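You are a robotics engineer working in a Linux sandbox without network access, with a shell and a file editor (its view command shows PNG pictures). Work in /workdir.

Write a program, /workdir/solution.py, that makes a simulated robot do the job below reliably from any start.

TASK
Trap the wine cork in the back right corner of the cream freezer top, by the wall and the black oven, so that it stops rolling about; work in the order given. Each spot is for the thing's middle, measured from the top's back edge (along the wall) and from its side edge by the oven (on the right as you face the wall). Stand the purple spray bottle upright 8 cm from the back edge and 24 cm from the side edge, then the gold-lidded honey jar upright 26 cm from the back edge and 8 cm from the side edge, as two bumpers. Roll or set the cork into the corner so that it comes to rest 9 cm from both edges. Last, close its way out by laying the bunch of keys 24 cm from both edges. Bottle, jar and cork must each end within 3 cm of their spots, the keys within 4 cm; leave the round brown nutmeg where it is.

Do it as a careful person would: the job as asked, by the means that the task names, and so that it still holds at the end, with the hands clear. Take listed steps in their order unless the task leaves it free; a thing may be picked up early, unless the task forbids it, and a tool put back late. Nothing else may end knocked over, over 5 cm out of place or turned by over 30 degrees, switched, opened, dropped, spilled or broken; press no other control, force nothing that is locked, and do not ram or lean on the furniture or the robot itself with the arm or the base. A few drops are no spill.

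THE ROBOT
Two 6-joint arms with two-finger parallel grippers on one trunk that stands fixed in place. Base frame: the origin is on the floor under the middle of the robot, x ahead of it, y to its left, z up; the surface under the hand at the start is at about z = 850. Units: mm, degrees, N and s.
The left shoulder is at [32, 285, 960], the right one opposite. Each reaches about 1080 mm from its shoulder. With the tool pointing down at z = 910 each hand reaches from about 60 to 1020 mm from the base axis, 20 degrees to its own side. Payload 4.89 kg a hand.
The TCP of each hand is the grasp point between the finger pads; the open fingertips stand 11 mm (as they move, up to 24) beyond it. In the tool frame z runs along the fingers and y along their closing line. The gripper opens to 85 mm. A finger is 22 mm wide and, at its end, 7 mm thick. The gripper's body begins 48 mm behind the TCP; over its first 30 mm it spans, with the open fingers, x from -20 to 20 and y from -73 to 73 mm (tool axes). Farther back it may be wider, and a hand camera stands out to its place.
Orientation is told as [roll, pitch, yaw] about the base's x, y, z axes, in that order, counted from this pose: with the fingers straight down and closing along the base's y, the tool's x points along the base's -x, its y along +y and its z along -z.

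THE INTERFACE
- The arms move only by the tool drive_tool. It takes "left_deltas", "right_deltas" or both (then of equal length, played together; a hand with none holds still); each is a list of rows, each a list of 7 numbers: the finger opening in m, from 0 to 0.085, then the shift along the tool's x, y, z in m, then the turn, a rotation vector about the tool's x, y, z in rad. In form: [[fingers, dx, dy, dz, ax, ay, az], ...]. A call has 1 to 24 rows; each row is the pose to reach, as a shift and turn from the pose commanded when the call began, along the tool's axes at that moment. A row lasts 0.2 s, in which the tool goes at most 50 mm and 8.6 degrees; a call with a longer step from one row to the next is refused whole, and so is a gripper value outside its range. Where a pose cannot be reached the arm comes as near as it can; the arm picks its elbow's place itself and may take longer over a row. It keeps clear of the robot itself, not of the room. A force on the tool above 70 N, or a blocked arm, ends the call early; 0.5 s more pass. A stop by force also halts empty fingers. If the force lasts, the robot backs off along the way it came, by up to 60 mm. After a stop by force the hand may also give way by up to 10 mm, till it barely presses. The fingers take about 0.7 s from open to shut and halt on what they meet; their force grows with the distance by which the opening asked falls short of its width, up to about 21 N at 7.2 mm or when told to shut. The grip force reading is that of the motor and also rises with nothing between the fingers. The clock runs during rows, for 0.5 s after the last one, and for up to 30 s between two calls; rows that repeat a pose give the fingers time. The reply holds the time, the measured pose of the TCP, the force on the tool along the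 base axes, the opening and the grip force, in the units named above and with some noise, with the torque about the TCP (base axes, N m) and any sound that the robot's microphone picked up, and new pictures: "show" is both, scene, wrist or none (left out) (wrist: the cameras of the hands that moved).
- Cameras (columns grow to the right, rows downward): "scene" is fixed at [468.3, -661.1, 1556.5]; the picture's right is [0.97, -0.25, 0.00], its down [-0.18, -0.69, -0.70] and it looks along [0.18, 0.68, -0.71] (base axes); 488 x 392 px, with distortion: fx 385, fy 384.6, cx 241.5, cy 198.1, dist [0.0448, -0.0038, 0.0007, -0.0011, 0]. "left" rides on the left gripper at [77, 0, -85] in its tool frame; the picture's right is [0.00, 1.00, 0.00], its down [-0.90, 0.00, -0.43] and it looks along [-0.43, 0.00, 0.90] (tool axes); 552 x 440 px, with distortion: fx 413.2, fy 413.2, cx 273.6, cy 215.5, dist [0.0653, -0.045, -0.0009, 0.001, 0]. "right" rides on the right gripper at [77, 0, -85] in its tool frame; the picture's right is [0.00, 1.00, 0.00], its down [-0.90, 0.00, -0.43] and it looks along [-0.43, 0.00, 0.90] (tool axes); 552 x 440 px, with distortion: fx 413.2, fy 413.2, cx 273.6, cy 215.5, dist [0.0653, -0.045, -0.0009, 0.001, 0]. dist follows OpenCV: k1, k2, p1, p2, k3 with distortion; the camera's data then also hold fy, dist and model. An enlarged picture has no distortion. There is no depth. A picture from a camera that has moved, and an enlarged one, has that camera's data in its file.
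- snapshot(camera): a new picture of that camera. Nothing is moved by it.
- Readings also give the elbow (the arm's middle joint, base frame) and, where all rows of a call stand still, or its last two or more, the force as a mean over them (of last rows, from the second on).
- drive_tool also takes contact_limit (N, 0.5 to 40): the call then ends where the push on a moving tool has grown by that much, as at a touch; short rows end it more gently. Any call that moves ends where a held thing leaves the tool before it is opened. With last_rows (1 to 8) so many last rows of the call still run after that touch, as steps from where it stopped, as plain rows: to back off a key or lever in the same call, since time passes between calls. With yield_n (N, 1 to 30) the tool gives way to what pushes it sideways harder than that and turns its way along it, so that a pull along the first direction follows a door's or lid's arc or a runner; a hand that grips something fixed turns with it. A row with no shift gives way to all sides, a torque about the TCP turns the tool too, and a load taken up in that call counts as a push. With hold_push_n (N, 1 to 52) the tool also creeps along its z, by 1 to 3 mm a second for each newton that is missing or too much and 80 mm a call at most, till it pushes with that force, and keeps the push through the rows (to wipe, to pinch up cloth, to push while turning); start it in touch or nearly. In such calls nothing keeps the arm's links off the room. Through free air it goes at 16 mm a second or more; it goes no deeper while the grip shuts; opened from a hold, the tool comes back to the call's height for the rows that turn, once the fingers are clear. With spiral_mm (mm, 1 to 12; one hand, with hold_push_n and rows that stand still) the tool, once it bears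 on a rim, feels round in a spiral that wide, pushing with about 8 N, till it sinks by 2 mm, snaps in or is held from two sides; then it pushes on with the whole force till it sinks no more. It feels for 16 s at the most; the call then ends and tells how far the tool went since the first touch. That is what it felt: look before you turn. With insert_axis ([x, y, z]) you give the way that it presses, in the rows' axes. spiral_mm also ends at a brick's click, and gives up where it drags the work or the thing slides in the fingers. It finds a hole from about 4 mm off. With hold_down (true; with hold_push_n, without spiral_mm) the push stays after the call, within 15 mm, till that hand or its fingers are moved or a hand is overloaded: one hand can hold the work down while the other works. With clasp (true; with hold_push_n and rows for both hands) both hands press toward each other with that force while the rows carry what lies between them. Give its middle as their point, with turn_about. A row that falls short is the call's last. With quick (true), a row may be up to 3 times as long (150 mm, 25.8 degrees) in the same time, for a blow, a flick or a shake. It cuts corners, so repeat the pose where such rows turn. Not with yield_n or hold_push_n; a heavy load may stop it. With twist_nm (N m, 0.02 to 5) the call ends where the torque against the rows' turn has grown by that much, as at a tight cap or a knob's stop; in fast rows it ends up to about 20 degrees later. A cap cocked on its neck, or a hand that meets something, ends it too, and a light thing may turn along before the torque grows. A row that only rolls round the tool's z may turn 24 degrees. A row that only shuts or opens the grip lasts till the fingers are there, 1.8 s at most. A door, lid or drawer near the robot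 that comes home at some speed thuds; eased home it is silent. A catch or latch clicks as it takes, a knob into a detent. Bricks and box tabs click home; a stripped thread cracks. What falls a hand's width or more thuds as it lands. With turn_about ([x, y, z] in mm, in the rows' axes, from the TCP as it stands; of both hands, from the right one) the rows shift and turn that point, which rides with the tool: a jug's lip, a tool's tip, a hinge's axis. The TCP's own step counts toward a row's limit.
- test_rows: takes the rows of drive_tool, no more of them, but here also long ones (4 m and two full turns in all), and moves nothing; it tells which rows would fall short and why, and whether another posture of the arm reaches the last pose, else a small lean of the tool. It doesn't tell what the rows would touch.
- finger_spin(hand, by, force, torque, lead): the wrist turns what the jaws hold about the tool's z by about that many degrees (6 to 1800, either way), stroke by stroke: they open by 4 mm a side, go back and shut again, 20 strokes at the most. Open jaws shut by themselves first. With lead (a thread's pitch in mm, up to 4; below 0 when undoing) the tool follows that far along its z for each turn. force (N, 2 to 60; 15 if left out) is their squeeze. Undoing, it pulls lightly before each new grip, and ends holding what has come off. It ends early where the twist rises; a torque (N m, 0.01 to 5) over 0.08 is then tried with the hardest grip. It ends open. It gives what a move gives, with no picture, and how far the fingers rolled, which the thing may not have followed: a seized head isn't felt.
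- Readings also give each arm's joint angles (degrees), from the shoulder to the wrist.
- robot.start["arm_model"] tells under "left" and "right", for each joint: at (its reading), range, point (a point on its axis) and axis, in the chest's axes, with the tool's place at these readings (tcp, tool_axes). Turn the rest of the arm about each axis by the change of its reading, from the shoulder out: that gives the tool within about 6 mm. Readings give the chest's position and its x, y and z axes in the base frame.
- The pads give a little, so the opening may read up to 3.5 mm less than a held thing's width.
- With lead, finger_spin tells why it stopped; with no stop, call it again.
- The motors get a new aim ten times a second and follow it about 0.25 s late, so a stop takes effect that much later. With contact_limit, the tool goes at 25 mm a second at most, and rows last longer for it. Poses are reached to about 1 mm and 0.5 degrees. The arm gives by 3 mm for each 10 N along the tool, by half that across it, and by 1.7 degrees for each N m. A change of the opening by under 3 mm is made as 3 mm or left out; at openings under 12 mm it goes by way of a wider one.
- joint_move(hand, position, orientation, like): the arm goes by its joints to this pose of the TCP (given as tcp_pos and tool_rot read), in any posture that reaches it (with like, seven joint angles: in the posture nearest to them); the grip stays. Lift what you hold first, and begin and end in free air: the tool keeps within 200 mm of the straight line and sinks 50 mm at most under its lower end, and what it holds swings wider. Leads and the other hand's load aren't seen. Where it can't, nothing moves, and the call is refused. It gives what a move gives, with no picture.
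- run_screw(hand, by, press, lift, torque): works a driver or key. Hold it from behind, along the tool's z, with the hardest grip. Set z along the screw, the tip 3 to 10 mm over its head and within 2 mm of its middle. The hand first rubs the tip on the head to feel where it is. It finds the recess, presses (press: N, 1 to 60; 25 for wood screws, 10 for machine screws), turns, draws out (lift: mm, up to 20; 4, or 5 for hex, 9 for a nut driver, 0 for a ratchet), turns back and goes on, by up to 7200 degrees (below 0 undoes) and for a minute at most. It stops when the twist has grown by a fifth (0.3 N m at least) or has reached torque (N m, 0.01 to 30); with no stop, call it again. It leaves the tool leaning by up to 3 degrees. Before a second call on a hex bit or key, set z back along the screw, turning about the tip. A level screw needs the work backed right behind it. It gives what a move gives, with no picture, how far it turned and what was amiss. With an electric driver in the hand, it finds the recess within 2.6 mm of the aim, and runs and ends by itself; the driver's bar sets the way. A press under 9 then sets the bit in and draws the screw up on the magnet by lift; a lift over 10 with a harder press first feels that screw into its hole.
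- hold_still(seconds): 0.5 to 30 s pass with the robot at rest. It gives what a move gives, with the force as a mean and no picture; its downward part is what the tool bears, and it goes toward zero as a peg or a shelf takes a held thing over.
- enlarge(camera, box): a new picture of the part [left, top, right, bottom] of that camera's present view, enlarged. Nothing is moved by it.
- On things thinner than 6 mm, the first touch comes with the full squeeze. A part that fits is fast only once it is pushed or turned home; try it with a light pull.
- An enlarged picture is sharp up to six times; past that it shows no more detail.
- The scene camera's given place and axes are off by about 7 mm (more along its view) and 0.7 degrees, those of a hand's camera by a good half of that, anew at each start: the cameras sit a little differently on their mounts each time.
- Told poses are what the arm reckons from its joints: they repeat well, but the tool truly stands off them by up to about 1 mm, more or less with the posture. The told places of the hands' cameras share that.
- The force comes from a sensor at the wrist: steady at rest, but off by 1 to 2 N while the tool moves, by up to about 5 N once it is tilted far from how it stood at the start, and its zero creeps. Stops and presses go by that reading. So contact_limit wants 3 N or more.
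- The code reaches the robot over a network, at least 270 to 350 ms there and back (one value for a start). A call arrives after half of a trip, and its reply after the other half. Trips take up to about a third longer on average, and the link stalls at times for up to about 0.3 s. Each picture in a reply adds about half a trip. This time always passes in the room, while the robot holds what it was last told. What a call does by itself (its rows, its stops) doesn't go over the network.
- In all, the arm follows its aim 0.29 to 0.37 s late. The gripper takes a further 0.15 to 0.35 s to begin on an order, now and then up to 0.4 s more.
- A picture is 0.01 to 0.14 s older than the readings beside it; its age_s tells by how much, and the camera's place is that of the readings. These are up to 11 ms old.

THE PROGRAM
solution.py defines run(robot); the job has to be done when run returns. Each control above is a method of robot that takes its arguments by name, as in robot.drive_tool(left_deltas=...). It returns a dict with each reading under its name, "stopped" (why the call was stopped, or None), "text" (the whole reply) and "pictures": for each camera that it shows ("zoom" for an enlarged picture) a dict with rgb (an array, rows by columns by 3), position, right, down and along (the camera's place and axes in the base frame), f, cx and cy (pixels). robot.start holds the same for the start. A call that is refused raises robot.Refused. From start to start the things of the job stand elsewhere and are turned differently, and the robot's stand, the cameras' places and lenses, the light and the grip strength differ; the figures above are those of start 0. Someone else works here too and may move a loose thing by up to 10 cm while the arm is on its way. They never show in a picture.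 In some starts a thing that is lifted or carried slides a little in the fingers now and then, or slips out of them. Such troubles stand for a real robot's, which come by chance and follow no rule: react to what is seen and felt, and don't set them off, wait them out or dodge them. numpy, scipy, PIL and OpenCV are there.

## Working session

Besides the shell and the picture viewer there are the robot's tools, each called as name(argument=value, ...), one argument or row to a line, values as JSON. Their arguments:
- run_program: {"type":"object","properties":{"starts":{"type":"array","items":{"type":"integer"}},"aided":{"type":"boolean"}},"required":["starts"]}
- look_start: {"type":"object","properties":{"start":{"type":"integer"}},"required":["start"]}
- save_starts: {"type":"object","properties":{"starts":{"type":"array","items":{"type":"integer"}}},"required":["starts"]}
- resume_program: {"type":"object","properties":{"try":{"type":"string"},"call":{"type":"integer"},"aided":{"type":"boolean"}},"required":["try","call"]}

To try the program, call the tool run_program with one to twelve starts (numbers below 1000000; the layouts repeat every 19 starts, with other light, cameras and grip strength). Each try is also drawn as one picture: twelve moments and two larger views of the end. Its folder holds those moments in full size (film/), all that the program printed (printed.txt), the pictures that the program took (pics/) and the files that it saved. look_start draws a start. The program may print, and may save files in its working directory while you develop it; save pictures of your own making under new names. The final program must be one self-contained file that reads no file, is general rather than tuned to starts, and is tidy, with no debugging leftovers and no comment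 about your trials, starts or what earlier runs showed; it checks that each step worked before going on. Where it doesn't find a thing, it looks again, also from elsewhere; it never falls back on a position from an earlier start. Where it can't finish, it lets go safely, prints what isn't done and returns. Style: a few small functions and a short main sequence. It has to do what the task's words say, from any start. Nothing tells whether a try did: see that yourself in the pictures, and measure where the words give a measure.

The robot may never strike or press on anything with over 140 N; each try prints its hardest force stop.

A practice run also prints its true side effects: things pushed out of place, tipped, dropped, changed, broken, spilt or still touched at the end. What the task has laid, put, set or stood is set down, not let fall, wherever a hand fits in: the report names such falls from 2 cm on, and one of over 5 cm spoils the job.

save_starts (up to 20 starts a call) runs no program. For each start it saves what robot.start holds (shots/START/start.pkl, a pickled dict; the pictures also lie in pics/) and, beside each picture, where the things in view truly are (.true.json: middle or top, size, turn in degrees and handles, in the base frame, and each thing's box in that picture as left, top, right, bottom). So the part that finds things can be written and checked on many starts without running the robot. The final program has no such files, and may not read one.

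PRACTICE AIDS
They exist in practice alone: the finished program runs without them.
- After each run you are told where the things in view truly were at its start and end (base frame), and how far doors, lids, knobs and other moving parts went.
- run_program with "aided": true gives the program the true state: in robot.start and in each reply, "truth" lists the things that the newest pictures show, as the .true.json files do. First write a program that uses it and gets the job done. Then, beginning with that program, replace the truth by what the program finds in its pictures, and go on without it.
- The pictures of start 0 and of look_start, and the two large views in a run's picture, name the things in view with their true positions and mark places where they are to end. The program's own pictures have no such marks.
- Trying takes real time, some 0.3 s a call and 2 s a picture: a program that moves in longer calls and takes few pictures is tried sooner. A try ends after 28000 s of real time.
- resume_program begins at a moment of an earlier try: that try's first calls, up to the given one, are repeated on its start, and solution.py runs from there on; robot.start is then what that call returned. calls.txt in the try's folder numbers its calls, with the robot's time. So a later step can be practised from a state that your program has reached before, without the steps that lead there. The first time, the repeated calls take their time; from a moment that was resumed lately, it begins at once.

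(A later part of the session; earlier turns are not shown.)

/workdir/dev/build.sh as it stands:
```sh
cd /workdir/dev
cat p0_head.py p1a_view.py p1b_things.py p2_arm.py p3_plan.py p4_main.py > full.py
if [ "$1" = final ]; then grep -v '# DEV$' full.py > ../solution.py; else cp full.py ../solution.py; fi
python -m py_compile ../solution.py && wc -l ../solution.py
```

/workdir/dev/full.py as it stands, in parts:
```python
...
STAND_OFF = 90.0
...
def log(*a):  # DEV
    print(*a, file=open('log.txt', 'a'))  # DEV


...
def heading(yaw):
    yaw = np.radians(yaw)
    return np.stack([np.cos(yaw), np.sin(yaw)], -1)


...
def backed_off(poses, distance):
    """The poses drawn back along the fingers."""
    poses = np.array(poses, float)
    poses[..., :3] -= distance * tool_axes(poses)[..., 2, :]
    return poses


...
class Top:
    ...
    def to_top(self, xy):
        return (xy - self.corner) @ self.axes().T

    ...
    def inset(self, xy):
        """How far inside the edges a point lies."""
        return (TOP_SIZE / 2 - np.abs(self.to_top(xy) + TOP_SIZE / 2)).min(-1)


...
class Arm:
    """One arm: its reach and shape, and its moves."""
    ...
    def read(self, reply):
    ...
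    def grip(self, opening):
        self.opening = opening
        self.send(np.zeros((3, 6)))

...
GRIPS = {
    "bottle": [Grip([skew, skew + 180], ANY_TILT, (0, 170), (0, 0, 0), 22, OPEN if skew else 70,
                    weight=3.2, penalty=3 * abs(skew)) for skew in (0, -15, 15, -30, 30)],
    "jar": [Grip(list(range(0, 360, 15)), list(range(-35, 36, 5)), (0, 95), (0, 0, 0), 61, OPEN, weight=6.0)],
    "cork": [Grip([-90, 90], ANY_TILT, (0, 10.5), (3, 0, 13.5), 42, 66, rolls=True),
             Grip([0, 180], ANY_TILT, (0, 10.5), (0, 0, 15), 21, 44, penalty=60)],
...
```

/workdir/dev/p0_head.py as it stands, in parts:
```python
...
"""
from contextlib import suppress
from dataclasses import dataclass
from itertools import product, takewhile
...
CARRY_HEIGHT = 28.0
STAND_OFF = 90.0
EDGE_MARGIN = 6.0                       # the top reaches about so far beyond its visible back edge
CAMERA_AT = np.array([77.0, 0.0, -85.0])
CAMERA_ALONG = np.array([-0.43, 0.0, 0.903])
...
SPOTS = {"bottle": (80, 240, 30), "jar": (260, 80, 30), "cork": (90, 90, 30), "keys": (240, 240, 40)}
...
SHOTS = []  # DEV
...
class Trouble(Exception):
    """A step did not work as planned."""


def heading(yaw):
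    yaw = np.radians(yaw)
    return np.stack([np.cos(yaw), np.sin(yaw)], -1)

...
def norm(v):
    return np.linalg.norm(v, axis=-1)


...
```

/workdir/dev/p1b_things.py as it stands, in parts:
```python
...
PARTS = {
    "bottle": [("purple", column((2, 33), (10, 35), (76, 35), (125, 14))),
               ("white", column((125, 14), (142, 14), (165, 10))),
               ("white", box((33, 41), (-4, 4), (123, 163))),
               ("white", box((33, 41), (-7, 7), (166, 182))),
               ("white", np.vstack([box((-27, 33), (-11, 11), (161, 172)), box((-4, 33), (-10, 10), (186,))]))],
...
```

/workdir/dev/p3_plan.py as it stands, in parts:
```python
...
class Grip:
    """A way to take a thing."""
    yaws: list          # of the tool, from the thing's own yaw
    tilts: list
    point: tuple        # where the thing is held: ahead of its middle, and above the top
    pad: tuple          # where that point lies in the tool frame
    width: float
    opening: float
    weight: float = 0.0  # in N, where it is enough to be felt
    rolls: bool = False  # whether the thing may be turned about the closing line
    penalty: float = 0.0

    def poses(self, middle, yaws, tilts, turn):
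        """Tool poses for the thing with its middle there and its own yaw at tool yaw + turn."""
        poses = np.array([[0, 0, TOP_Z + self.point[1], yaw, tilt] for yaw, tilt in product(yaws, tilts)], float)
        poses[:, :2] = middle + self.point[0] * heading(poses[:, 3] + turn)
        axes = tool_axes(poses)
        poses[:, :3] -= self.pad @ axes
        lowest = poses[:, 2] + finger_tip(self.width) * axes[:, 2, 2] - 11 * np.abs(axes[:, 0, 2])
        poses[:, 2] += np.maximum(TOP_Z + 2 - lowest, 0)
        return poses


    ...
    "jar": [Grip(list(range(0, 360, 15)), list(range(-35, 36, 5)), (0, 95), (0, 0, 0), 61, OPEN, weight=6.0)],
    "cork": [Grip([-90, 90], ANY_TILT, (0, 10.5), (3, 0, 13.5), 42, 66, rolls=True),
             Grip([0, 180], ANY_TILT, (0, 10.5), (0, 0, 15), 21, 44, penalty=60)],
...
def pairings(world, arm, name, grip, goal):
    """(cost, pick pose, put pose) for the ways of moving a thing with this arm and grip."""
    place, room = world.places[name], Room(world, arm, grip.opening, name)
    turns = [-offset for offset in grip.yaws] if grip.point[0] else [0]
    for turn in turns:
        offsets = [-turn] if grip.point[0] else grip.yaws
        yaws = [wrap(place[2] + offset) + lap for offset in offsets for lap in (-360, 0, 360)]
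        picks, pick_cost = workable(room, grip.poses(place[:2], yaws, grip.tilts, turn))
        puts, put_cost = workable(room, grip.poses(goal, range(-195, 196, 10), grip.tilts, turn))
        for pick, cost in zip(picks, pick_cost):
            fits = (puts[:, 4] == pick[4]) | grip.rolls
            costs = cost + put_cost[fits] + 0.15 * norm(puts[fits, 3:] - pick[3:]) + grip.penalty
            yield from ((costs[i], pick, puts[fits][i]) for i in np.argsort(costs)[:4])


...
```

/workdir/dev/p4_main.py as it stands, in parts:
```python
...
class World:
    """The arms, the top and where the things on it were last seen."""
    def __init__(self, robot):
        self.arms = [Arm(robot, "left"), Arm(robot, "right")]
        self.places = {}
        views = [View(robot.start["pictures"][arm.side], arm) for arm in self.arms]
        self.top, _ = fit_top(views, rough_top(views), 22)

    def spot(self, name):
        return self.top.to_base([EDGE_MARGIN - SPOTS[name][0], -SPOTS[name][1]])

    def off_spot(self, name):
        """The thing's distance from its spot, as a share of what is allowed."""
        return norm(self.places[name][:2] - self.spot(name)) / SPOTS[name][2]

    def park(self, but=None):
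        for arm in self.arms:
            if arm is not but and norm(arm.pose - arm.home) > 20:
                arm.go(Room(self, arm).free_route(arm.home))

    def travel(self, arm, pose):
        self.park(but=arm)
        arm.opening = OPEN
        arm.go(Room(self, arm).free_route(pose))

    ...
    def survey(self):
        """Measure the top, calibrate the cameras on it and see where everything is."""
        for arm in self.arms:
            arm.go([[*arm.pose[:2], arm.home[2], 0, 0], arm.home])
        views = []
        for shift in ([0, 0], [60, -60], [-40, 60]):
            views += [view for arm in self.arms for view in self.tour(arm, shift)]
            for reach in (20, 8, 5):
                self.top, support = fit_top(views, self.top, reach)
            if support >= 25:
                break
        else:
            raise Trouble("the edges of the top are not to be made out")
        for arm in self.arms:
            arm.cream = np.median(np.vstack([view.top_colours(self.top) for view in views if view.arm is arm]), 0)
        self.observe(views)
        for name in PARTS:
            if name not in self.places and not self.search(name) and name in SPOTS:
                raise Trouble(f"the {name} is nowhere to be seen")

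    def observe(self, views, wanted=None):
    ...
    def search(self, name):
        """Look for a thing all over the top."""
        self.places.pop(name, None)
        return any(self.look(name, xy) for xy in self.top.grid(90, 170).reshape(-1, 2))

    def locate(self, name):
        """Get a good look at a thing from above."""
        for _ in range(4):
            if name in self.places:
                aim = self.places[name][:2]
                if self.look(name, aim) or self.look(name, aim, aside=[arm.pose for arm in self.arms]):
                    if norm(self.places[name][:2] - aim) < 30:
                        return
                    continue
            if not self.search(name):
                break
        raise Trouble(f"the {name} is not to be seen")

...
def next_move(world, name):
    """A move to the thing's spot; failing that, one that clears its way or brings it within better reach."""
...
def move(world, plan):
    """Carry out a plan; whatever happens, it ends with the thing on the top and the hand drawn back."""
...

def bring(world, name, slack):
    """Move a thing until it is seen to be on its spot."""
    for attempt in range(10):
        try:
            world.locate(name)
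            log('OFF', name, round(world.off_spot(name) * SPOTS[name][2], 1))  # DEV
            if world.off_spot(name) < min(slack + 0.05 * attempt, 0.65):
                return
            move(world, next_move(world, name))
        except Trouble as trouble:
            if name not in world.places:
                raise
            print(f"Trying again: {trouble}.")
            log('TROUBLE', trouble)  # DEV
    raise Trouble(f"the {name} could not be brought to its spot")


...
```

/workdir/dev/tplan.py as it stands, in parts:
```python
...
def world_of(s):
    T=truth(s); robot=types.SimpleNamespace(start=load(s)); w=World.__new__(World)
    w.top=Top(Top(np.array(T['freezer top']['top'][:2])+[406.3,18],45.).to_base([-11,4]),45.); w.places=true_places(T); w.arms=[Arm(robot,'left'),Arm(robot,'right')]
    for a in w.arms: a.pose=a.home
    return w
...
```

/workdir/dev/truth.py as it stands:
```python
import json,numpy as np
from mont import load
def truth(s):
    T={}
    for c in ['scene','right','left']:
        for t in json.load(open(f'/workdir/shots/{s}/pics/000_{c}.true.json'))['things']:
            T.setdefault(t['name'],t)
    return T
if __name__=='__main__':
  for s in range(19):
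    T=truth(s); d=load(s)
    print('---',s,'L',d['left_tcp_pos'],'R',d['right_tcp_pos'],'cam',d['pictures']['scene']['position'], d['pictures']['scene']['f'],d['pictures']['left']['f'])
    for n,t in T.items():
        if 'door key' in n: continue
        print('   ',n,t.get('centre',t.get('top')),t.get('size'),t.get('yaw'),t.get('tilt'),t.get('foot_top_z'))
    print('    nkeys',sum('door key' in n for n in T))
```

```bash
cd /workdir/runs; sed -n 128,290p 009_start32/log.txt | cut -c1-150
```

```text
view 25 right
    confirm jar [-0.4  0.5] fit 0.94 share 1.00
right 7 [503.7 -76.7 944.6   2.3   4.9] w 85.1 ff 0.0 F [0.2, 0.5, -0.1] T [-0.06, 0.05, 0.03] stop None t 211.6
view 26 right
    confirm jar [-0.4 -0.6] fit 0.86 share 0.75
right 4 [503.6 -76.8 944.8   2.2   4.9] w 85.1 ff 0.1 F [0.4, 0.7, 0.0] T [-0.06, 0.08, 0.03] stop None t 213.9
right 3 [503.7 -76.9 944.9   2.2   4.9] w 60.4 ff 21.8 F [-1.1, 0.7, 0.3] T [-0.05, -0.02, 0.01] stop None t 216.6
right 3 [502.9 -77.3 972.7   2.2   4.8] w 60.4 ff 21.4 F [0.5, 0.2, -6.3] T [-0.02, 0.08, -0.02] stop None t 218.2
right 4 [502.9 -77.3 972.9   2.2   4.9] w 60.4 ff 22.2 F [0.7, 0.1, -6.3] T [-0.01, 0.11, -0.01] stop None t 220.0
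right 13 [ 664.2 -117.   973.     3.7    5. ] w 60.4 ff 21.6 F [-0.5, -0.2, -5.9] T [0.02, -0.07, -0.01] stop None t 227.7
right 13 [ 824.6 -156.2  973.6    4.7    5.1] w 60.0 ff 20.7 F [-0.6, -0.7, -5.4] T [0.08, -0.05, 0.03] stop None t 235.4
right 14 [ 824.8 -156.1  949.8    4.7    5.1] w 60.0 ff 21.0 F [-0.3, 0.3, -5.1] T [-0.03, -0.01, 0.0] stop stopped in row 13 (right hand): the force 
right 3 [ 824.9 -156.1  949.8    4.7    5.1] w 85.1 ff 0.0 F [-0.1, 0.3, 0.1] T [-0.04, 0.02, 0.02] stop None t 240.9
right 8 [ 816.5 -157.4 1039.6    4.7    5.2] w 85.1 ff 0.1 F [1.1, 0.7, -0.7] T [-0.09, 0.15, -0.01] stop None t 243.5
right 19 [ 816.1 -125.1 1070.1  105.   -25.2] w 85.1 ff 0.2 F [-0.4, 0.2, -0.9] T [-0.09, -0.07, 0.05] stop None t 248.3
view 27 right
    jar [ 824.  -157.3    9.9] uv [-256.  -80.] fit 0.92 share 1.00
    cork [ 623.5 -234.   202.8] uv [-452. -167.] fit 0.57 share 0.50
    nutmeg [ 634.7 -229.3    2.9] uv [-440. -163.] fit 0.58 share 0.74
OFF jar 1.6
right 19 [ 420.  -330.2 1209.     0.2    0.3] w 85.1 ff 0.1 F [0.6, 0.2, -0.5] T [0.0, 0.09, 0.02] stop None t 254.2
left 12 [ 564.1   39.7 1060.1   -0.2  -25.1] w 85.1 ff 0.1 F [-0.2, 0.0, 0.1] T [0.01, -0.02, 0.0] stop None t 257.6
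view 28 left
    keys [582.4 178.  105.1] uv [-190. -488.] fit 0.82 share 0.67
    cork [535.7  43.2  41. ] uv [-318. -425.] fit 0.82 share 1.00
OFF cork 408.9
plan cork right cost 48 grip 0 [538.  41. 874. -49.   0.] [938. -29. 876.  25.  15.] vias 1 of 338
left 12 [ 419.   329.7 1210.     0.1    0.3] w 85.1 ff 0.0 F [0.1, 0.4, -0.1] T [-0.05, 0.0, 0.0] stop None t 263.3
right 15 [537.4  40.3 963.8 -49.1   0. ] w 85.1 ff 0.1 F [0.2, -0.1, 0.1] T [0.01, 0.02, 0.02] stop None t 267.3
view 29 right
    confirm cork [-0.8 -0.3] fit 0.91 share 1.00
right 6 [536.6  41.3 909.5 -49.1  -0.1] w 66.3 ff 0.0 F [0.1, 0.1, 0.5] T [-0.02, 0.03, 0.03] stop None t 270.1
view 30 right
    confirm cork [-0.5  0.6] fit 0.91 share 1.00
right 8 [537.4  40.6 874.  -49.1  -0.1] w 66.3 ff 0.0 F [0.4, 0.1, -0.1] T [-0.01, 0.08, 0.02] stop None t 273.2
view 31 right
    confirm cork [-0.1  0.2] fit 0.80 share 0.62
right 4 [537.3  40.6 873.6 -49.1  -0.1] w 66.3 ff 0.0 F [0.5, 0.0, -0.4] T [-0.01, 0.09, 0.03] stop None t 275.5
right 3 [537.3  40.6 873.7 -49.1  -0.1] w 42.0 ff 22.0 F [0.3, 0.0, -0.3] T [-0.01, 0.07, 0.03] stop None t 277.7
right 3 [537.   40.2 901.9 -48.6  -0.1] w 42.0 ff 21.8 F [0.3, 0.6, -0.3] T [-0.07, 0.06, 0.01] stop None t 279.3
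right 24 [619.5 -55.8 904.   24.3  12.5] w 42.0 ff 21.5 F [0.1, -0.4, -0.8] T [0.08, 0.03, 0.01] stop None t 286.3
right 23 [936.8 -28.5 904.5  25.3  15.2] w 42.0 ff 21.9 F [0.1, -1.0, -0.6] T [0.16, 0.0, 0.05] stop None t 300.0
right 14 [936.9 -28.9 874.9  25.3  15.2] w 42.0 ff 21.5 F [0.6, 0.3, 0.9] T [0.0, 0.13, 0.01] stop stopped in row 14 (right hand): the force on the to
right 3 [936.9 -28.9 874.9  25.3  15.2] w 65.9 ff 0.2 F [0.2, 0.1, -0.5] T [0.02, 0.04, 0.01] stop None t 306.1
right 8 [915.9 -37.8 961.6  25.3  15.3] w 65.9 ff 0.1 F [0.5, -0.9, -1.1] T [0.15, 0.06, 0.05] stop None t 308.7
right 24 [ 902.6  -22.7 1060.7  164.9  -24.8] w 85.1 ff 0.0 F [0.0, -0.2, -1.1] T [0.04, -0.03, 0.02] stop None t 314.6
view 32 right
    bottle [826.7  88.8  27.8] uv [ -80. -252.] fit 0.83 share 0.16
    cork [924.9 -36.7 115. ] uv [-99. -94.] fit 0.86 share 1.00
OFF cork 15.4
plan cork right cost 81 grip 0 [924. -37. 876.  25.  15.] [938. -29. 876.  25.  15.] vias 0 of 24
right 14 [ 833.4  -75.6 1025.3  107.9   -3.8] w 85.1 ff 0.2 F [1.1, 0.0, -0.4] T [-0.01, 0.15, -0.01] stop None t 319.4
right 14 [903.4 -46.8 962.8  24.9  15. ] w 84.7 ff 0.1 F [1.1, -0.5, -0.1] T [0.09, 0.17, 0.06] stop None t 323.2
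view 33 right
    confirm cork [0.5 3.5] fit 0.88 share 1.00
right 6 [916.7 -37.2 909.2  24.8  15.2] w 65.9 ff 0.1 F [0.7, -0.9, -0.2] T [0.13, 0.11, 0.03] stop None t 325.9
view 34 right
    confirm cork [-0.6  0.4] fit 0.77 share 1.00
right 7 [920.8 -35.2 890.7  25.2  14.3] w 65.9 ff 0.0 F [0.7, -0.5, 0.5] T [0.08, 0.2, 0.01] stop stopped in row 7 (right hand): the force on the tool
right 7 [902.9 -46.7 962.9  25.2  15.4] w 65.9 ff 0.1 F [0.9, -0.3, -1.1] T [0.08, 0.12, 0.03] stop None t 331.0
TROUBLE the right arm stopped: stopped in row 7 (right hand): the force on the tool changed by as much as was asked; the commanded pose now lies on th
right 24 [ 894.2  -24.6 1061.1  164.9  -25.2] w 85.1 ff 0.1 F [-0.1, -0.7, -1.4] T [0.11, -0.07, 0.06] stop None t 336.8
view 35 right
    bottle [824.3  91.1 335.5] uv [ -80. -255.] fit 0.87 share 0.17
    jar [799.  -85.2   7.6] uv [-222. -149.] fit 0.91 share 0.25
    cork [924.5 -36.5 116.3] uv [-99. -94.] fit 0.89 share 1.00
    nutmeg [780.3 -82.3   8.8] uv [-233. -164.] fit -0.35 share 0.96
OFF cork 15.6
plan cork right cost 87 grip 0 [924. -37. 876.  26.  15.] [938. -29. 876.  25.  15.] vias 0 of 16
right 24 [902.9 -46.9 962.3  26.   15.1] w 85.1 ff 0.1 F [0.4, -1.0, -0.6] T [0.18, 0.07, 0.06] stop None t 344.0
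view 36 right
    confirm cork [0.3 3.5] fit 0.86 share 1.00
right 6 [916.4 -37.2 908.8  26.5  14.9] w 65.9 ff 0.1 F [-0.2, -0.6, -0.1] T [0.09, -0.01, 0.01] stop None t 346.7
view 37 right
    confirm cork [-0.2  0.1] fit 0.76 share 1.00
right 7 [920.3 -35.  891.   26.5  14.6] w 65.9 ff 0.0 F [0.1, -0.2, 0.1] T [0.04, 0.14, -0.01] stop stopped in row 7 (right hand): the force on the to
right 7 [902.9 -47.2 962.9  26.   15.3] w 65.9 ff 0.1 F [0.1, -0.2, -2.3] T [0.1, -0.04, -0.01] stop None t 351.7
TROUBLE the right arm stopped: stopped in row 7 (right hand): the force on the tool changed by as much as was asked; the commanded pose now lies on th
right 24 [ 894.1  -24.4 1060.7  164.9  -25. ] w 85.1 ff 0.0 F [0.8, -1.4, -1.3] T [0.19, 0.04, 0.08] stop None t 357.6
view 38 right
    bottle [824.5  91.3   6.6] uv [ -80. -255.] fit 0.87 share 0.17
    jar [799.2 -85.6  11.6] uv [-222. -148.] fit 0.91 share 0.22
    cork [924.6 -36.2 296.4] uv [-99. -94.] fit 0.88 share 1.00
    nutmeg [778.5 -75.4   8.5] uv [-230. -170.] fit -0.45 share 1.00
OFF cork 15.4
right 14 [ 647.3 -183.8 1136.6   79.3  -11.9] w 85.1 ff 0.0 F [0.0, 0.6, -0.4] T [-0.1, 0.01, 0.02] stop None t 362.9
right 13 [ 420.5 -329.9 1211.3   -0.1    0. ] w 85.1 ff 0.1 F [0.5, 0.7, -0.2] T [-0.12, 0.09, 0.0] stop None t 366.5
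left 11 [ 612.   170.2 1059.8  -15.2  -25.1] w 85.1 ff 0.0 F [-0.5, -0.2, 0.0] T [0.06, -0.06, -0.02] stop None t 369.8
view 39 left
    keys [582.4 182.2 105.3] uv [-187. -491.] fit 0.87 share 1.00
OFF keys 255.2
plan keys left cost 15 grip 0 [574. 212. 876. -75.   0.] [718.   1. 876. -75.   0.] vias 0 of 88
left 13 [574.4 212.4 965.4 -74.7   0. ] w 85.1 ff 0.0 F [0.3, -0.2, 0.3] T [0.04, 0.01, -0.01] stop None t 375.0
view 40 left
    confirm keys [-0.9  1. ] fit 0.79 share 1.00
left 6 [574.2 213.2 911.1 -74.6  -0. ] w 52.4 ff 0.0 F [-0.1, 0.2, 0.3] T [-0.01, -0.02, 0.01] stop None t 377.8
view 41 left
    confirm keys [-0.2  0.7] fit 0.66 share 0.89
left 8 [572.7 213.1 875.3 -74.6  -0.3] w 52.4 ff 0.0 F [-0.2, -0.1, 0.4] T [0.02, -0.06, 0.02] stop None t 380.9
view 42 left
    confirm keys [0.6 1.1] fit 0.56 share 0.80
left 4 [572.7 213.1 875.5 -74.6  -0.3] w 52.4 ff 0.0 F [-0.2, 0.1, 0.3] T [0.0, -0.06, 0.01] stop None t 383.3
left 3 [572.7 213.1 875.5 -74.6  -0.3] w 27.9 ff 21.8 F [-0.6, 0.0, 0.1] T [0.0, -0.1, 0.0] stop None t 385.4
left 3 [572.8 213.1 902.6 -74.6  -0.1] w 27.9 ff 22.1 F [-0.2, 0.0, -1.5] T [0.07, -0.05, 0.0] stop None t 387.0
left 21 [717.3   0.9 905.3 -75.1   0.2] w 27.9 ff 21.6 F [-0.1, 0.4, -1.2] T [-0.01, -0.02, -0.01] stop None t 398.4
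left 14 [717.3   0.9 875.3 -75.2   0.2] w 27.9 ff 21.8 F [0.2, 0.3, 0.4] T [0.0, -0.03, -0.01] stop stopped in row 14 (left hand): the force on the to
left 3 [717.3   0.9 875.3 -75.2   0.2] w 52.4 ff 0.1 F [0.1, 0.3, 0.0] T [-0.04, -0.01, 0.02] stop None t 404.4
left 8 [717.3   1.1 964.9 -75.2   0.2] w 52.4 ff 0.1 F [0.1, 0.3, -0.7] T [-0.05, -0.01, -0.02] stop None t 407.1
left 11 [ 710.4  -54.5 1061.3 -120.1  -24.8] w 85.1 ff 0.0 F [0.6, -0.4, -0.4] T [0.11, 0.05, 0.06] stop None t 410.3
view 43 left
    bottle [837.5  84.3 350.1] uv [ -75. -241.] fit 0.80 share 0.20
    jar [795.2 -83.1   1.9] uv [-223. -153.] fit 0.95 share 0.81
OTHER MOVED jar [ 824. -157.   10.] [795. -83.   2.]
    keys [727.7 -30.1 106. ] uv [-234. -238.] fit 0.83 share 1.00
    cork [923.7 -34.6 116.9] uv [-98. -96.] fit 0.76 share 1.00
OFF keys 2.1
left 8 [ 815.1   60.5 1157.3 -135.   -24.8] w 85.1 ff 0.0 F [0.8, -0.5, -0.1] T [0.09, 0.08, 0.07] stop None t 414.7
view 44 left
    bottle [838.5  82.9 184.7] uv [ -76. -240.] fit 0.76 share 1.00
    jar [799.  -80.1   1.4] uv [-219. -152.] fit 0.97 share 0.68
    keys [730.4 -27.6 105.3] uv [-230. -238.] fit 0.85 share 1.00
    cork [925.3 -33.  117.2] uv [-96. -96.] fit 0.74 share 1.00
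OFF bottle 1.6
left 8 [ 768.2  -99.1 1070.2 -150.1  -25.4] w 85.1 ff 0.0 F [0.9, 0.1, -0.3] T [0.0, 0.09, 0.04] stop None t 419.4
view 45 left
    bottle [838.3  83.8 125.5] uv [ -75. -240.] fit 0.80 share 0.36
    jar [796.4 -84.1   6.9] uv [-223. -151.] fit 0.92 share 1.00
    keys [729.2 -30.9 105.9] uv [-233. -236.] fit 0.74 share 0.98
    cork [924.4 -34.6 296.2] uv [-98. -96.] fit 0.88 share 1.00
OFF jar 77.4
plan jar right cost 11 grip 0 [796. -84. 945.   7.   5.] [ 825. -156.  945.    5.    5.] vias 0 of 1136
left 13 [ 585.1  124.6 1142.5  -71.9  -12.1] w 85.1 ff 0.1 F [0.2, -0.4, 0.1] T [0.1, 0.01, 0.02] stop None t 424.9
left 12 [ 420.1  330.  1209.8    0.2    0. ] w 85.1 ff 0.0 F [-0.1, 0.0, -0.1] T [0.01, -0.04, 0.01] stop None t 428.3
right 15 [ 788.7  -84.8 1033.8    6.8    4.8] w 85.1 ff 0.1 F [0.0, -0.7, 0.0] T [0.08, 0.01, 0.0] stop None t 432.3
view 46 right
    confirm jar [-1.2  1.1] fit 0.96 share 1.00
right 6 [792.  -83.3 980.3   6.8   5. ] w 85.1 ff 0.0 F [1.0, 0.5, -0.4] T [-0.07, 0.14, 0.0] stop None t 435.0
view 47 right
    confirm jar [-0.1  0.2] fit 0.95 share 1.00
right 8 [795.2 -83.3 944.5   7.3   5.3] w 85.1 ff 0.1 F [-0.4, 0.7, -0.3] T [-0.08, -0.04, 0.0] stop None t 438.1
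view 48 right
    confirm jar [-1.1  0.3] fit 0.86 share 0.69
right 4 [795.1 -83.4 944.4   7.3   5.3] w 85.1 ff 0.0 F [-0.1, 0.6, -0.5] T [-0.07, 0.0, 0.01] stop None t 440.4
right 3 [795.1 -83.4 944.5   7.3   5.3] w 60.0 ff 21.9 F [-0.1, 0.9, -0.2] T [-0.11, -0.02, 0.0] stop None t 443.3
right 3 [795.1 -82.6 972.9   7.    4.8] w 60.0 ff 21.2 F [-0.1, 0.2, -6.1] T [-0.02, 0.01, -0.01] stop None t 445.1
right 4 [795.4 -82.7 973.    7.    4.8] w 60.0 ff 21.8 F [-0.6, 0.5, -6.1] T [-0.06, -0.06, -0.03] stop None t 447.0
right 9 [ 824.2 -156.2  973.     5.     5.1] w 60.0 ff 21.6 F [0.2, 1.1, -5.5] T [-0.16, 0.07, -0.01] stop None t 451.3
right 13 [ 824.7 -156.2  944.8    5.     5. ] w 60.0 ff 21.8 F [-0.1, 0.5, -5.1] T [-0.07, -0.03, 0.0] stop stopped in row 13 (right hand): the force 
right 3 [ 824.8 -156.2  944.8    5.     5. ] w 85.1 ff 0.0 F [-0.4, 0.1, -0.7] T [-0.02, -0.06, -0.02] stop None t 457.0
right 8 [ 816.8 -157.4 1034.3    5.     5. ] w 85.1 ff 0.2 F [0.1, 0.5, -0.8] T [-0.05, 0.03, -0.01] stop None t 459.6
right 22 [ 815.1 -124.2 1070.4  104.8  -24.8] w 85.1 ff 0.1 F [1.1, -0.3, -0.8] T [-0.03, 0.12, -0.03] stop None t 465.1
view 49 right
    jar [ 824.1 -157.3   11.2] uv [-255.  -80.] fit 0.93 share 1.00
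    keys [710.7  26.5 287.8] uv [-206. -290.] fit 0.69 share 0.31
    cork [ 621.6 -232.   191.2] uv [-451. -170.] fit 0.62 share 0.50
    nutmeg [ 633.9 -229.3    6.1] uv [-441. -163.] fit 0.60 share 0.71
OFF jar 1.4
right 12 [ 894.1  -28.4 1060.7  165.2  -24.9] w 85.1 ff 0.1 F [0.6, -1.0, -1.6] T [0.1, 0.01, 0.06] stop None t 470.2
view 50 right
    bottle [824.5  91.7 351.7] uv [ -79. -256.] fit 0.86 share 0.15
    jar [ 824.7 -156.5    5. ] uv [-254.  -80.] fit 0.63 share 0.11
    keys [694.3 -46.8 349.3] uv [-269. -250.] fit 0.15 share 0.31
    cork [924.8 -36.7 114.6] uv [-99. -94.] fit 0.83 share 1.00
```

View /workdir/runs/009_start32/film.png

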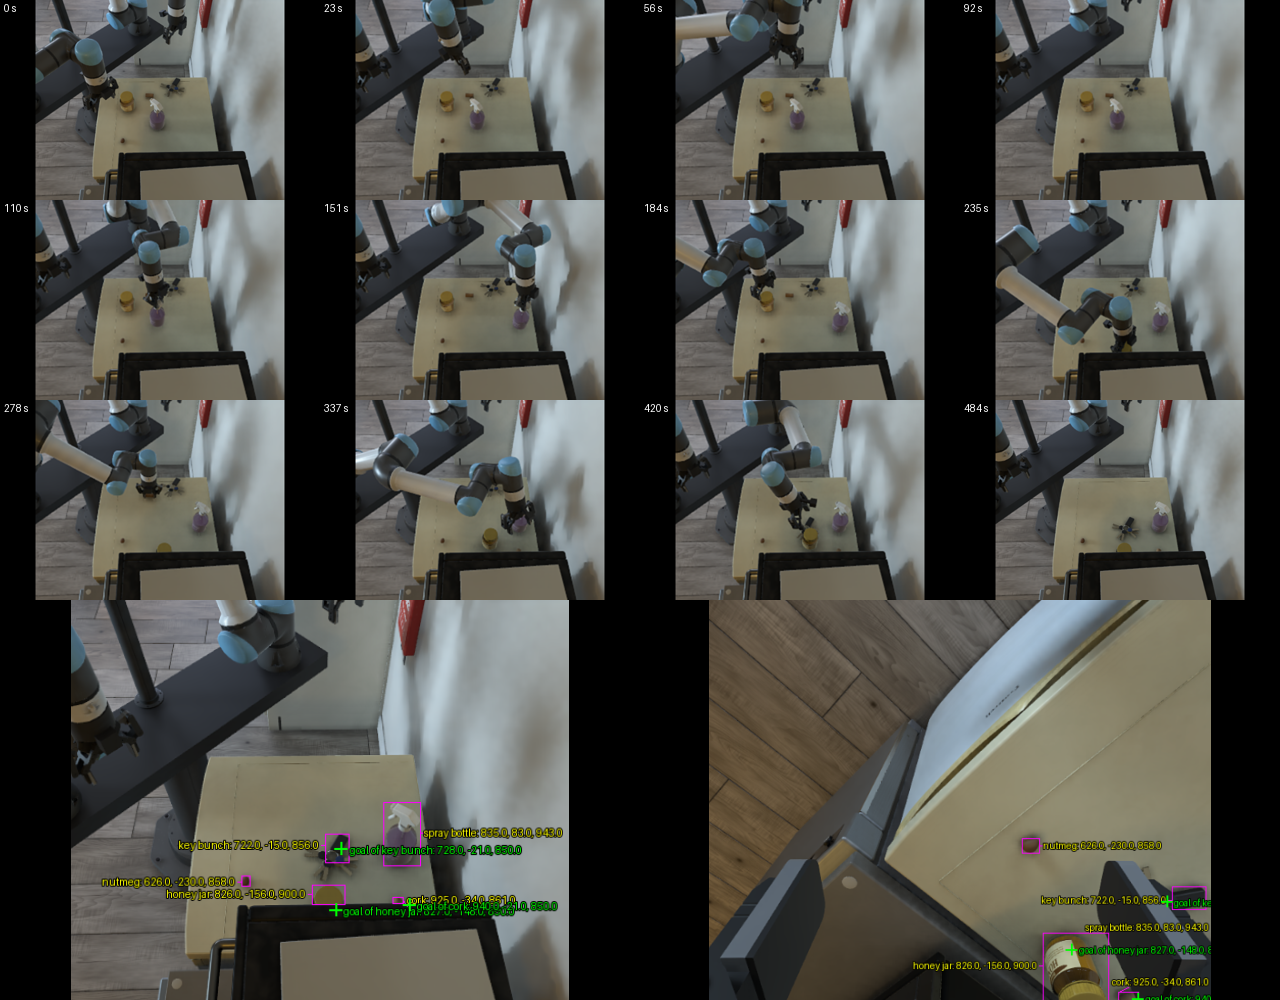

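```bash
cd /workdir/runs; cat > /tmp/ck.py <<'E'
import glob,re,numpy as np
for d in sorted(glob.glob('/workdir/runs/0[01][0-9]_start*')):
    if int(d.split('/')[-1][:3])<8: continue
    L=open(d+'/log.txt').read().split('\n')
    for i,l in enumerate(L):
        if l.startswith('plan cork'):
            pick,put=[np.array(x.split(),float) for x in re.findall(r'\[(.*?)\]',l)]
            rel=None;seen=None;prev=None
            for m in L[i+1:]:
                if m.startswith(('plan','TROUBLE')): break
                if m.startswith(('left','right')):
                    w=float(m.split(' w ')[1].split()[0])
                    if prev and prev[0]<50 and w>prev[0]+3 and rel is None and float(prev[1].split(' ff ')[1].split()[0])>5: rel=prev[1]
                    prev=(w,m)
                if m.startswith('    cork') and rel: seen=np.array(re.findall(r'\[(.*?)\]',m)[0].split(),float); break
            if seen is None: continue
            p=np.array(re.findall(r'\[(.*?)\]',rel)[0].split(),float); F=re.findall(r'F \[(.*?)\]',rel)[0]
            y,t=np.radians(p[3:]); h=np.array([np.cos(y),np.sin(y)])
            c=p[:2]+h*(13.5*np.sin(t)-3*np.cos(t))
            e=seen[:2]-c
            print(d.split('/')[-1],l.split()[2],'grip',l.split()[6],'pick',pick[3:],'put',put[2:],'z',p[2],'F',F,'ff',rel.split(' ff ')[1].split()[0],'drift along %.1f across %.1f'%(e@h,e@[-h[1],h[0]]), 'stop' if 'stopped' in rel else '')
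E
python /tmp/ck.py
```

```text
008_start10 right grip 0 pick [-43.   0.] put [876.  25.  40.] z 875.3 F -2.6, 2.3, 0.7 ff 44.2 drift along 3.2 across -1.7 stop
008_start18 right grip 0 pick [-146.  -10.] put [ 876. -145.  -15.] z 875.0 F -1.3, 0.3, 1.6 ff 38.1 drift along -0.6 across 3.4 stop
008_start3 right grip 0 pick [-61.   0.] put [ 876. -145.  -15.] z 873.8 F 0.9, -0.5, 0.0 ff 29.0 drift along 8.7 across 1.8 stop
008_start8 right grip 0 pick [4. 0.] put [876.  25.  15.] z 874.7 F 0.1, -0.7, 0.8 ff 34.9 drift along -1.8 across -0.3 stop
009_start19 right grip 0 pick [1. 0.] put [876.  25.  20.] z 875.0 F -0.7, 0.1, 1.7 ff 38.6 drift along -9.4 across -0.9 stop
009_start20 right grip 0 pick [101.   0.] put [876.  25.  15.] z 874.5 F -0.5, -0.7, 1.7 ff 31.6 drift along -11.6 across 1.6 stop
009_start21 right grip 0 pick [-150.    0.] put [ 876. -145.  -20.] z 874.6 F 0.0, 0.3, -0.5 ff 30.6 drift along 11.2 across 1.2 stop
009_start23 right grip 0 pick [60.  0.] put [876.  15.  30.] z 876.0 F -0.1, 1.2, 1.1 ff 42.5 drift along 0.6 across -0.1 stop
009_start24 right grip 0 pick [44.  0.] put [876.  15.  35.] z 875.1 F -0.6, -1.9, -0.7 ff 23.8 drift along -2.4 across -1.9 stop
009_start25 right grip 0 pick [15.  0.] put [876.  25.  15.] z 875.3 F -0.7, 0.8, 1.9 ff 24.2 drift along -8.3 across -1.4 stop
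009_start26 right grip 0 pick [-52.   0.] put [ 876. -145.  -15.] z 874.8 F 0.3, -0.9, 0.7 ff 30.6 drift along 8.2 across 2.3 stop
009_start28 right grip 0 pick [47.  0.] put [875.  -5.  10.] z 874.4 F 0.2, -1.2, 0.7 ff 28.5 drift along 11.9 across -2.0 stop
009_start30 right grip 0 pick [-3.  0.] put [876.  15.  35.] z 874.7 F 1.8, 0.1, 1.7 ff 21.9 drift along -1.6 across -1.3 stop
009_start31 right grip 0 pick [-86.   0.] put [ 876. -145.  -15.] z 874.9 F 0.2, 0.6, 1.9 ff 39.2 drift along -11.1 across 0.6 stop
009_start32 right grip 0 pick [-49.   0.] put [876.  25.  15.] z 874.9 F 0.6, 0.3, 0.9 ff 21.5 drift along -14.8 across -1.9 stop
009_start34 right grip 0 pick [29. 15.] put [876.  25.  15.] z 875.8 F 1.8, -1.0, -0.4 ff 25.7 drift along -1.0 across 2.6 stop
```

```bash
cd /workdir/dev; python - <<'E'
def sub(f,a,b):
    s=open(f).read(); assert s.count(a)==1,(f,a,s.count(a)); open(f,'w').write(s.replace(a,b))
s=open('p4_main.py').read()
s=s[:s.index('def bring(world, name, slack):')]+'''def first_astray(world):
    """Look at the things in the order of work, as far as the first that is not on its spot."""
    for name in SPOTS:
        world.locate(name)
        log('OFF', name, round(world.off_spot(name) * SPOTS[name][2], 1))  # DEV
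        if name in world.astray():
            break
    return next(iter(world.astray()), None)


def arrange(world):
    """Move one thing after the other; before each move and at the end, see that the earlier ones have stayed."""
    for _ in range(MOST_MOVES):
        try:
            name = first_astray(world)
            if name is None:
                return
            world.tries[name] += 1
            move(world, next_move(world, name))
        except Trouble as trouble:
            if not SPOTS.keys() <= world.places.keys():
                raise
            print(f"Looking again: {trouble}.")
            log('TROUBLE', trouble)  # DEV
    raise Trouble("too many moves have gone wrong")


def run(robot):
    world = World(robot)
    try:
        world.survey()
        arrange(world)
    except (Trouble, robot.Refused) as trouble:
        print(f"Stopped: {trouble}. Not known to be in place: {', '.join(world.astray()) or 'nothing'}.")
    finally:  # DEV
        import pickle; pickle.dump((SHOTS, world.top.corner, world.top.yaw), open('views.pkl', 'wb'))  # DEV
    try:
        world.park()
    except (Trouble, robot.Refused) as trouble:
        print(f"The hands are not parked: {trouble}.")
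'''
open('p4_main.py','w').write(s)
sub('p4_main.py','''        self.places = {}
''','''        self.places, self.tries = {}, dict.fromkeys(SPOTS, 0)
''')
sub('p4_main.py','''        return norm(self.places[name][:2] - self.spot(name)) / SPOTS[name][2]
''','''        return norm(self.places[name][:2] - self.spot(name)) / SPOTS[name][2] if name in self.places else np.inf

    def astray(self):
        """The things that are not well on their spots; the more tries, the more of the tolerance may be used."""
        return [name for name in SPOTS if self.off_spot(name) > min(0.4 + 0.05 * self.tries[name], 0.7)]
''')
sub('p0_head.py','from contextlib import suppress\n','')
sub('p0_head.py','STAND_OFF = 90.0\n','STAND_OFF = 90.0\nMOST_MOVES = 25\n')
sub('p3_plan.py','''            fits = (puts[:, 4] == pick[4]) | grip.rolls
            costs = cost + put_cost[fits] + 0.15 * norm(puts[fits, 3:] - pick[3:]) + grip.penalty
            yield from ((costs[i], pick, puts[fits][i]) for i in np.argsort(costs)[:4])
''','''            costs = cost + put_cost + 0.15 * norm(puts[:, 3:] - pick[3:]) + grip.penalty
            costs[puts[:, 4] != pick[4]] += grip.roll_penalty
            yield from ((costs[i], pick, puts[i]) for i in np.argsort(costs)[:4] if costs[i] < np.inf)
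''')
sub('p3_plan.py','''    weight: float = 0.0  # in N, where it is enough to be felt
    rolls: bool = False  # whether the thing may be turned about the closing line
    penalty: float = 0.0
''','''    weight: float = 0.0             # in N, where it is enough to be felt
    penalty: float = 0.0
    roll_penalty: float = np.inf    # for putting the thing down turned about the closing line
''')
sub('p3_plan.py','42, 66, rolls=True)','42, 66, roll_penalty=50)')
E
sh build.sh; cat tplan.py
```

```text
938 ../solution.py
import sys,time,types
from truth import *
exec(open('full.py').read())
def true_places(T):
    P={}
    b=T['spray bottle']; P['bottle']=np.array([*(b['centre'][:2]+2.5*heading(b['yaw'])),b['yaw']+180])
    P['jar']=np.array([*T['honey jar']['centre'][:2],0]); c=T['cork']; P['cork']=np.array([*c['centre'][:2],c['yaw']+90])
    k=T['key bunch']; P['keys']=np.array([*(k['centre'][:2]+14*heading(k['yaw'])),k['yaw']+180]); P['nutmeg']=np.array([*T['nutmeg']['centre'][:2],0])
    return P
def world_of(s):
    T=truth(s); robot=types.SimpleNamespace(start=load(s)); w=World.__new__(World)
    w.top=Top(Top(np.array(T['freezer top']['top'][:2])+[406.3,18],45.).to_base([-11,4]),45.); w.places=true_places(T); w.arms=[Arm(robot,'left'),Arm(robot,'right')]
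    for a in w.arms: a.pose=a.home
    return w
if __name__=='__main__':
  for s in range(19):
    w=world_of(s); o=[]
    log=lambda *a: o.append(f'{a[1]} {a[2][0]} c{a[4]} g{a[6]} t{a[7][4]:.0f}/{a[8][4]:.0f} v{a[10]}')
    t=time.time()
    for n in SPOTS:
        p=plan_move(w,n,w.spot(n))
        if p is None: o.append('NO PLAN '+n)
        for xy in (w.places[n][:2],w.spot(n)):
            if not [x for a in w.arms for x in viewpoints(w,a,on_top(xy,BULK[n][1]))]: o.append('NOVIEW '+n)
        w.places[n]=np.array([*w.spot(n),0])
    print(s,' | '.join(o),round(time.time()-t,1))
```

```bash
cd /workdir/dev; python - <<'E'
def sub(f,a,b):
    s=open(f).read(); assert s.count(a)==1,(f,a,s.count(a)); open(f,'w').write(s.replace(a,b))
sub('p0_head.py','''    """A step did not work as planned."""
''','''    """A step did not work as planned."""


class Impasse(Exception):
    """The job cannot be finished."""
''')
sub('p4_main.py','''            if not SPOTS.keys() <= world.places.keys():
                raise
''','')
sub('p4_main.py','raise Trouble("too many','raise Impasse("too many')
sub('p4_main.py','raise Trouble(f"the {name} is not to be seen")','raise Impasse(f"the {name} is nowhere to be seen")')
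sub('p4_main.py','''        for name in PARTS:
            if name not in self.places and not self.search(name) and name in SPOTS:
                raise Trouble(f"the {name} is nowhere to be seen")
''','''        for name in PARTS:
            if name not in self.places:
                self.search(name)
''')
sub('p4_main.py','raise Trouble("the edges of','raise Impasse("the edges of')
sub('p4_main.py','''    except (Trouble, robot.Refused) as trouble:
        print(f"Stopped''','''    except (Impasse, Trouble, robot.Refused) as trouble:
        print(f"Stopped''')
E
sh build.sh; python tplan.py
```

```text
940 ../solution.py
0 bottle r c51 g0 t20/20 v0 | jar r c11 g0 t5/5 v2 | cork r c49 g0 t15/15 v1 | keys l c71 g0 t5/5 v1 1.2
1 bottle l c29 g0 t10/10 v0 | jar r c11 g0 t5/5 v0 | cork r c111 g0 t15/15 v1 | keys l c16 g0 t0/0 v1 0.8
2 bottle l c38 g0 t15/15 v0 | jar r c1 g0 t0/0 v1 | cork r c72 g0 t-20/-20 v1 | keys l c15 g0 t0/0 v0 0.6
3 bottle r c66 g0 t30/30 v0 | jar r c11 g0 t5/5 v0 | cork r c63 g0 t-15/-15 v1 | keys l c14 g0 t0/0 v1 0.6
4 bottle r c201 g3 t40/40 v0 | jar r c11 g0 t5/5 v0 | cork r c105 g0 t30/30 v1 | keys l c18 g0 t0/0 v0 0.7
5 bottle r c181 g3 t40/40 v0 | jar r c11 g0 t5/5 v0 | cork r c110 g0 t35/35 v1 | keys l c17 g0 t0/0 v1 0.6
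6 bottle r c55 g0 t20/20 v0 | jar r c11 g0 t5/5 v1 | cork r c48 g0 t15/15 v1 | keys l c14 g0 t0/0 v1 0.8
7 bottle r c82 g0 t40/40 v0 | jar r c11 g0 t5/5 v1 | cork r c62 g0 t15/15 v1 | keys l c15 g0 t0/0 v0 0.9
8 bottle l c56 g0 t20/20 v0 | jar r c11 g0 t5/5 v0 | cork r c59 g0 t15/15 v1 | keys l c17 g0 t0/0 v0 0.8
9 bottle r c42 g0 t15/15 v0 | jar r c1 g0 t0/0 v1 | cork r c30 g0 t10/10 v1 | keys l c17 g0 t0/0 v1 0.8
10 bottle r c82 g0 t35/35 v0 | jar r c11 g0 t5/5 v0 | cork r c114 g0 t35/35 v1 | keys l c18 g0 t0/0 v0 0.6
11 bottle r c86 g0 t35/35 v0 | jar r c11 g0 t5/5 v0 | cork r c137 g0 t35/35 v1 | keys l c15 g0 t0/0 v0 0.6
12 bottle l c31 g0 t10/10 v0 | jar r c11 g0 t5/5 v0 | cork r c62 g0 t-15/-15 v1 | keys l c17 g0 t0/0 v1 0.8
13 bottle l c23 g0 t10/10 v0 | jar r c11 g0 t5/5 v0 | cork r c61 g0 t15/15 v1 | keys l c15 g0 t0/0 v0 0.8
14 bottle l c57 g0 t20/20 v0 | jar r c1 g0 t0/0 v0 | cork r c72 g0 t20/20 v1 | keys l c15 g0 t0/0 v0 1.1
15 bottle l c123 g2 t35/35 v0 | jar r c11 g0 t5/5 v1 | cork r c62 g0 t-15/-15 v2 | keys l c14 g0 t0/0 v0 0.8
16 bottle r c93 g0 t35/35 v0 | jar r c11 g0 t5/5 v1 | cork r c94 g0 t30/30 v2 | keys l c15 g0 t0/0 v1 0.6
17 bottle l c44 g0 t10/10 v0 | jar r c11 g0 t5/5 v0 | cork r c62 g0 t-15/-15 v1 | keys l c20 g0 t0/0 v1 0.7
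18 bottle l c34 g0 t10/10 v0 | jar r c11 g0 t5/5 v2 | cork r c80 g0 t-15/-15 v3 | keys l c16 g0 t0/0 v0 0.7
```

```bash
cd /workdir/dev; cat > tdisp.py <<'E'
import sys
from tplan import *
import tplan
G=vars(tplan); G['log']=lambda *a:None
def go(self,way,step=40,**k): self.pose=np.array(way[-1],float)
Arm.go=go; Arm.view=lambda self:None
World.observe=lambda self,views,wanted=None: True
rng=np.random.default_rng(int(sys.argv[1]))
RAD=dict(bottle=35,jar=37,cork=22,keys=65,nutmeg=11)
def displace(w,name):
    for _ in range(200):
        xy=w.places[name][:2]+rng.uniform(40,100)*heading(rng.uniform(0,360))
        if w.top.inset(xy)>RAD[name] and all(norm(xy-p[:2])>RAD[name]+RAD[o]+8 for o,p in w.places.items() if o!=name):
            w.places[name]=np.array([*xy,w.places[name][2]+rng.uniform(-40,40)]); return
for k in range(int(sys.argv[2])):
    s=int(rng.integers(19)); w=world_of(s); w.tries=dict.fromkeys(SPOTS,0); when=int(rng.integers(4)); hist=[]; state=dict(n=0)
    who=list(SPOTS)[when] if rng.random()<0.6 else list(PARTS)[rng.integers(5)]
    def mv(world,plan):
        so=backed_off(plan.pick,STAND_OFF); world.travel(plan.arm,so); state['n']+=1
        if state['n']==when+1:
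            displace(world,who); state['at']=np.round(world.top.to_top(world.places[who][:2])); hist.append('!'+who)
            if who==plan.name: return
        pl=world.places[plan.name]; turn=plan.put[3]-plan.pick[3]
        world.places[plan.name]=np.array([*plan.put[:2]+(pl[:2]-plan.pick[:2])@heading([turn,turn+90]),pl[2]+turn])
        plan.arm.pose=backed_off(plan.put,STAND_OFF); hist.append(plan.name+str(GRIPS[plan.name].index(plan.grip) or '')+('' if world.off_spot(plan.name)<.3 else '>aside'))
    G['move']=mv; msgs=[]; G['print']=lambda m: msgs.append(m); t=time.time()
    try: arrange(w); w.park(); res='ok'
    except (Impasse,Trouble) as e: res='FAIL '+str(e)
    if res!='ok' or msgs or any('aside' in h or h[-1].isdigit() for h in hist): sys.stdout.write(f"{s} {res} {' '.join(hist)} {state.get('at')} {sorted(set(msgs))} {time.time()-t:.0f}s\n"); sys.stdout.flush()
E
(timeout 550 python tdisp.py 1 120 > /tmp/d1.txt 2>&1 & timeout 550 python tdisp.py 2 120 > /tmp/d2.txt 2>&1; wait); cat /tmp/d1.txt /tmp/d2.txt | grep -v "^[0-9]* ok.*\[\] [0-9]*s" | cut -c1-260; echo; grep -h "aside\|cork1" /tmp/d1.txt /tmp/d2.txt | grep " ok " | cut -c1-200
```

```text
5 FAIL too many moves have gone wrong !keys bottle3 jar cork [ -99. -312.] ['Looking again: there is no way to move the keys.'] 8s
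16 FAIL the cork is nowhere to be seen bottle jar cork !cork keys [ -34. -165.] [] 1s
18 FAIL too many moves have gone wrong bottle jar cork !cork keys [ -84. -138.] ['Looking again: there is no way to move the cork.'] 14s
4 FAIL too many moves have gone wrong bottle3 jar cork !cork keys [ -80. -137.] ['Looking again: there is no way to move the cork.'] 16s
11 FAIL too many moves have gone wrong bottle jar cork !cork keys [-145.  -66.] ['Looking again: there is no way to move the cork.'] 16s
5 FAIL too many moves have gone wrong bottle3 jar cork !bottle keys [-137. -244.] ['Looking again: no free way for the left arm.'] 6s
13 FAIL too many moves have gone wrong bottle jar cork !cork keys [-158.  -47.] ['Looking again: there is no way to move the cork.'] 15s
15 FAIL too many moves have gone wrong !bottle [-66. -49.] ['Looking again: there is no way to move the bottle.'] 37s
6 FAIL too many moves have gone wrong bottle jar cork !cork keys [ -27. -165.] ['Looking again: there is no way to move the cork.'] 16s
5 FAIL too many moves have gone wrong !bottle keys>aside [-55. -49.] ['Looking again: there is no way to move the bottle.'] 33s
16 FAIL too many moves have gone wrong !bottle [-68. -35.] ['Looking again: there is no way to move the bottle.'] 37s

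1 ok bottle jar !cork cork1 keys [-466. -125.] [] 2s
```

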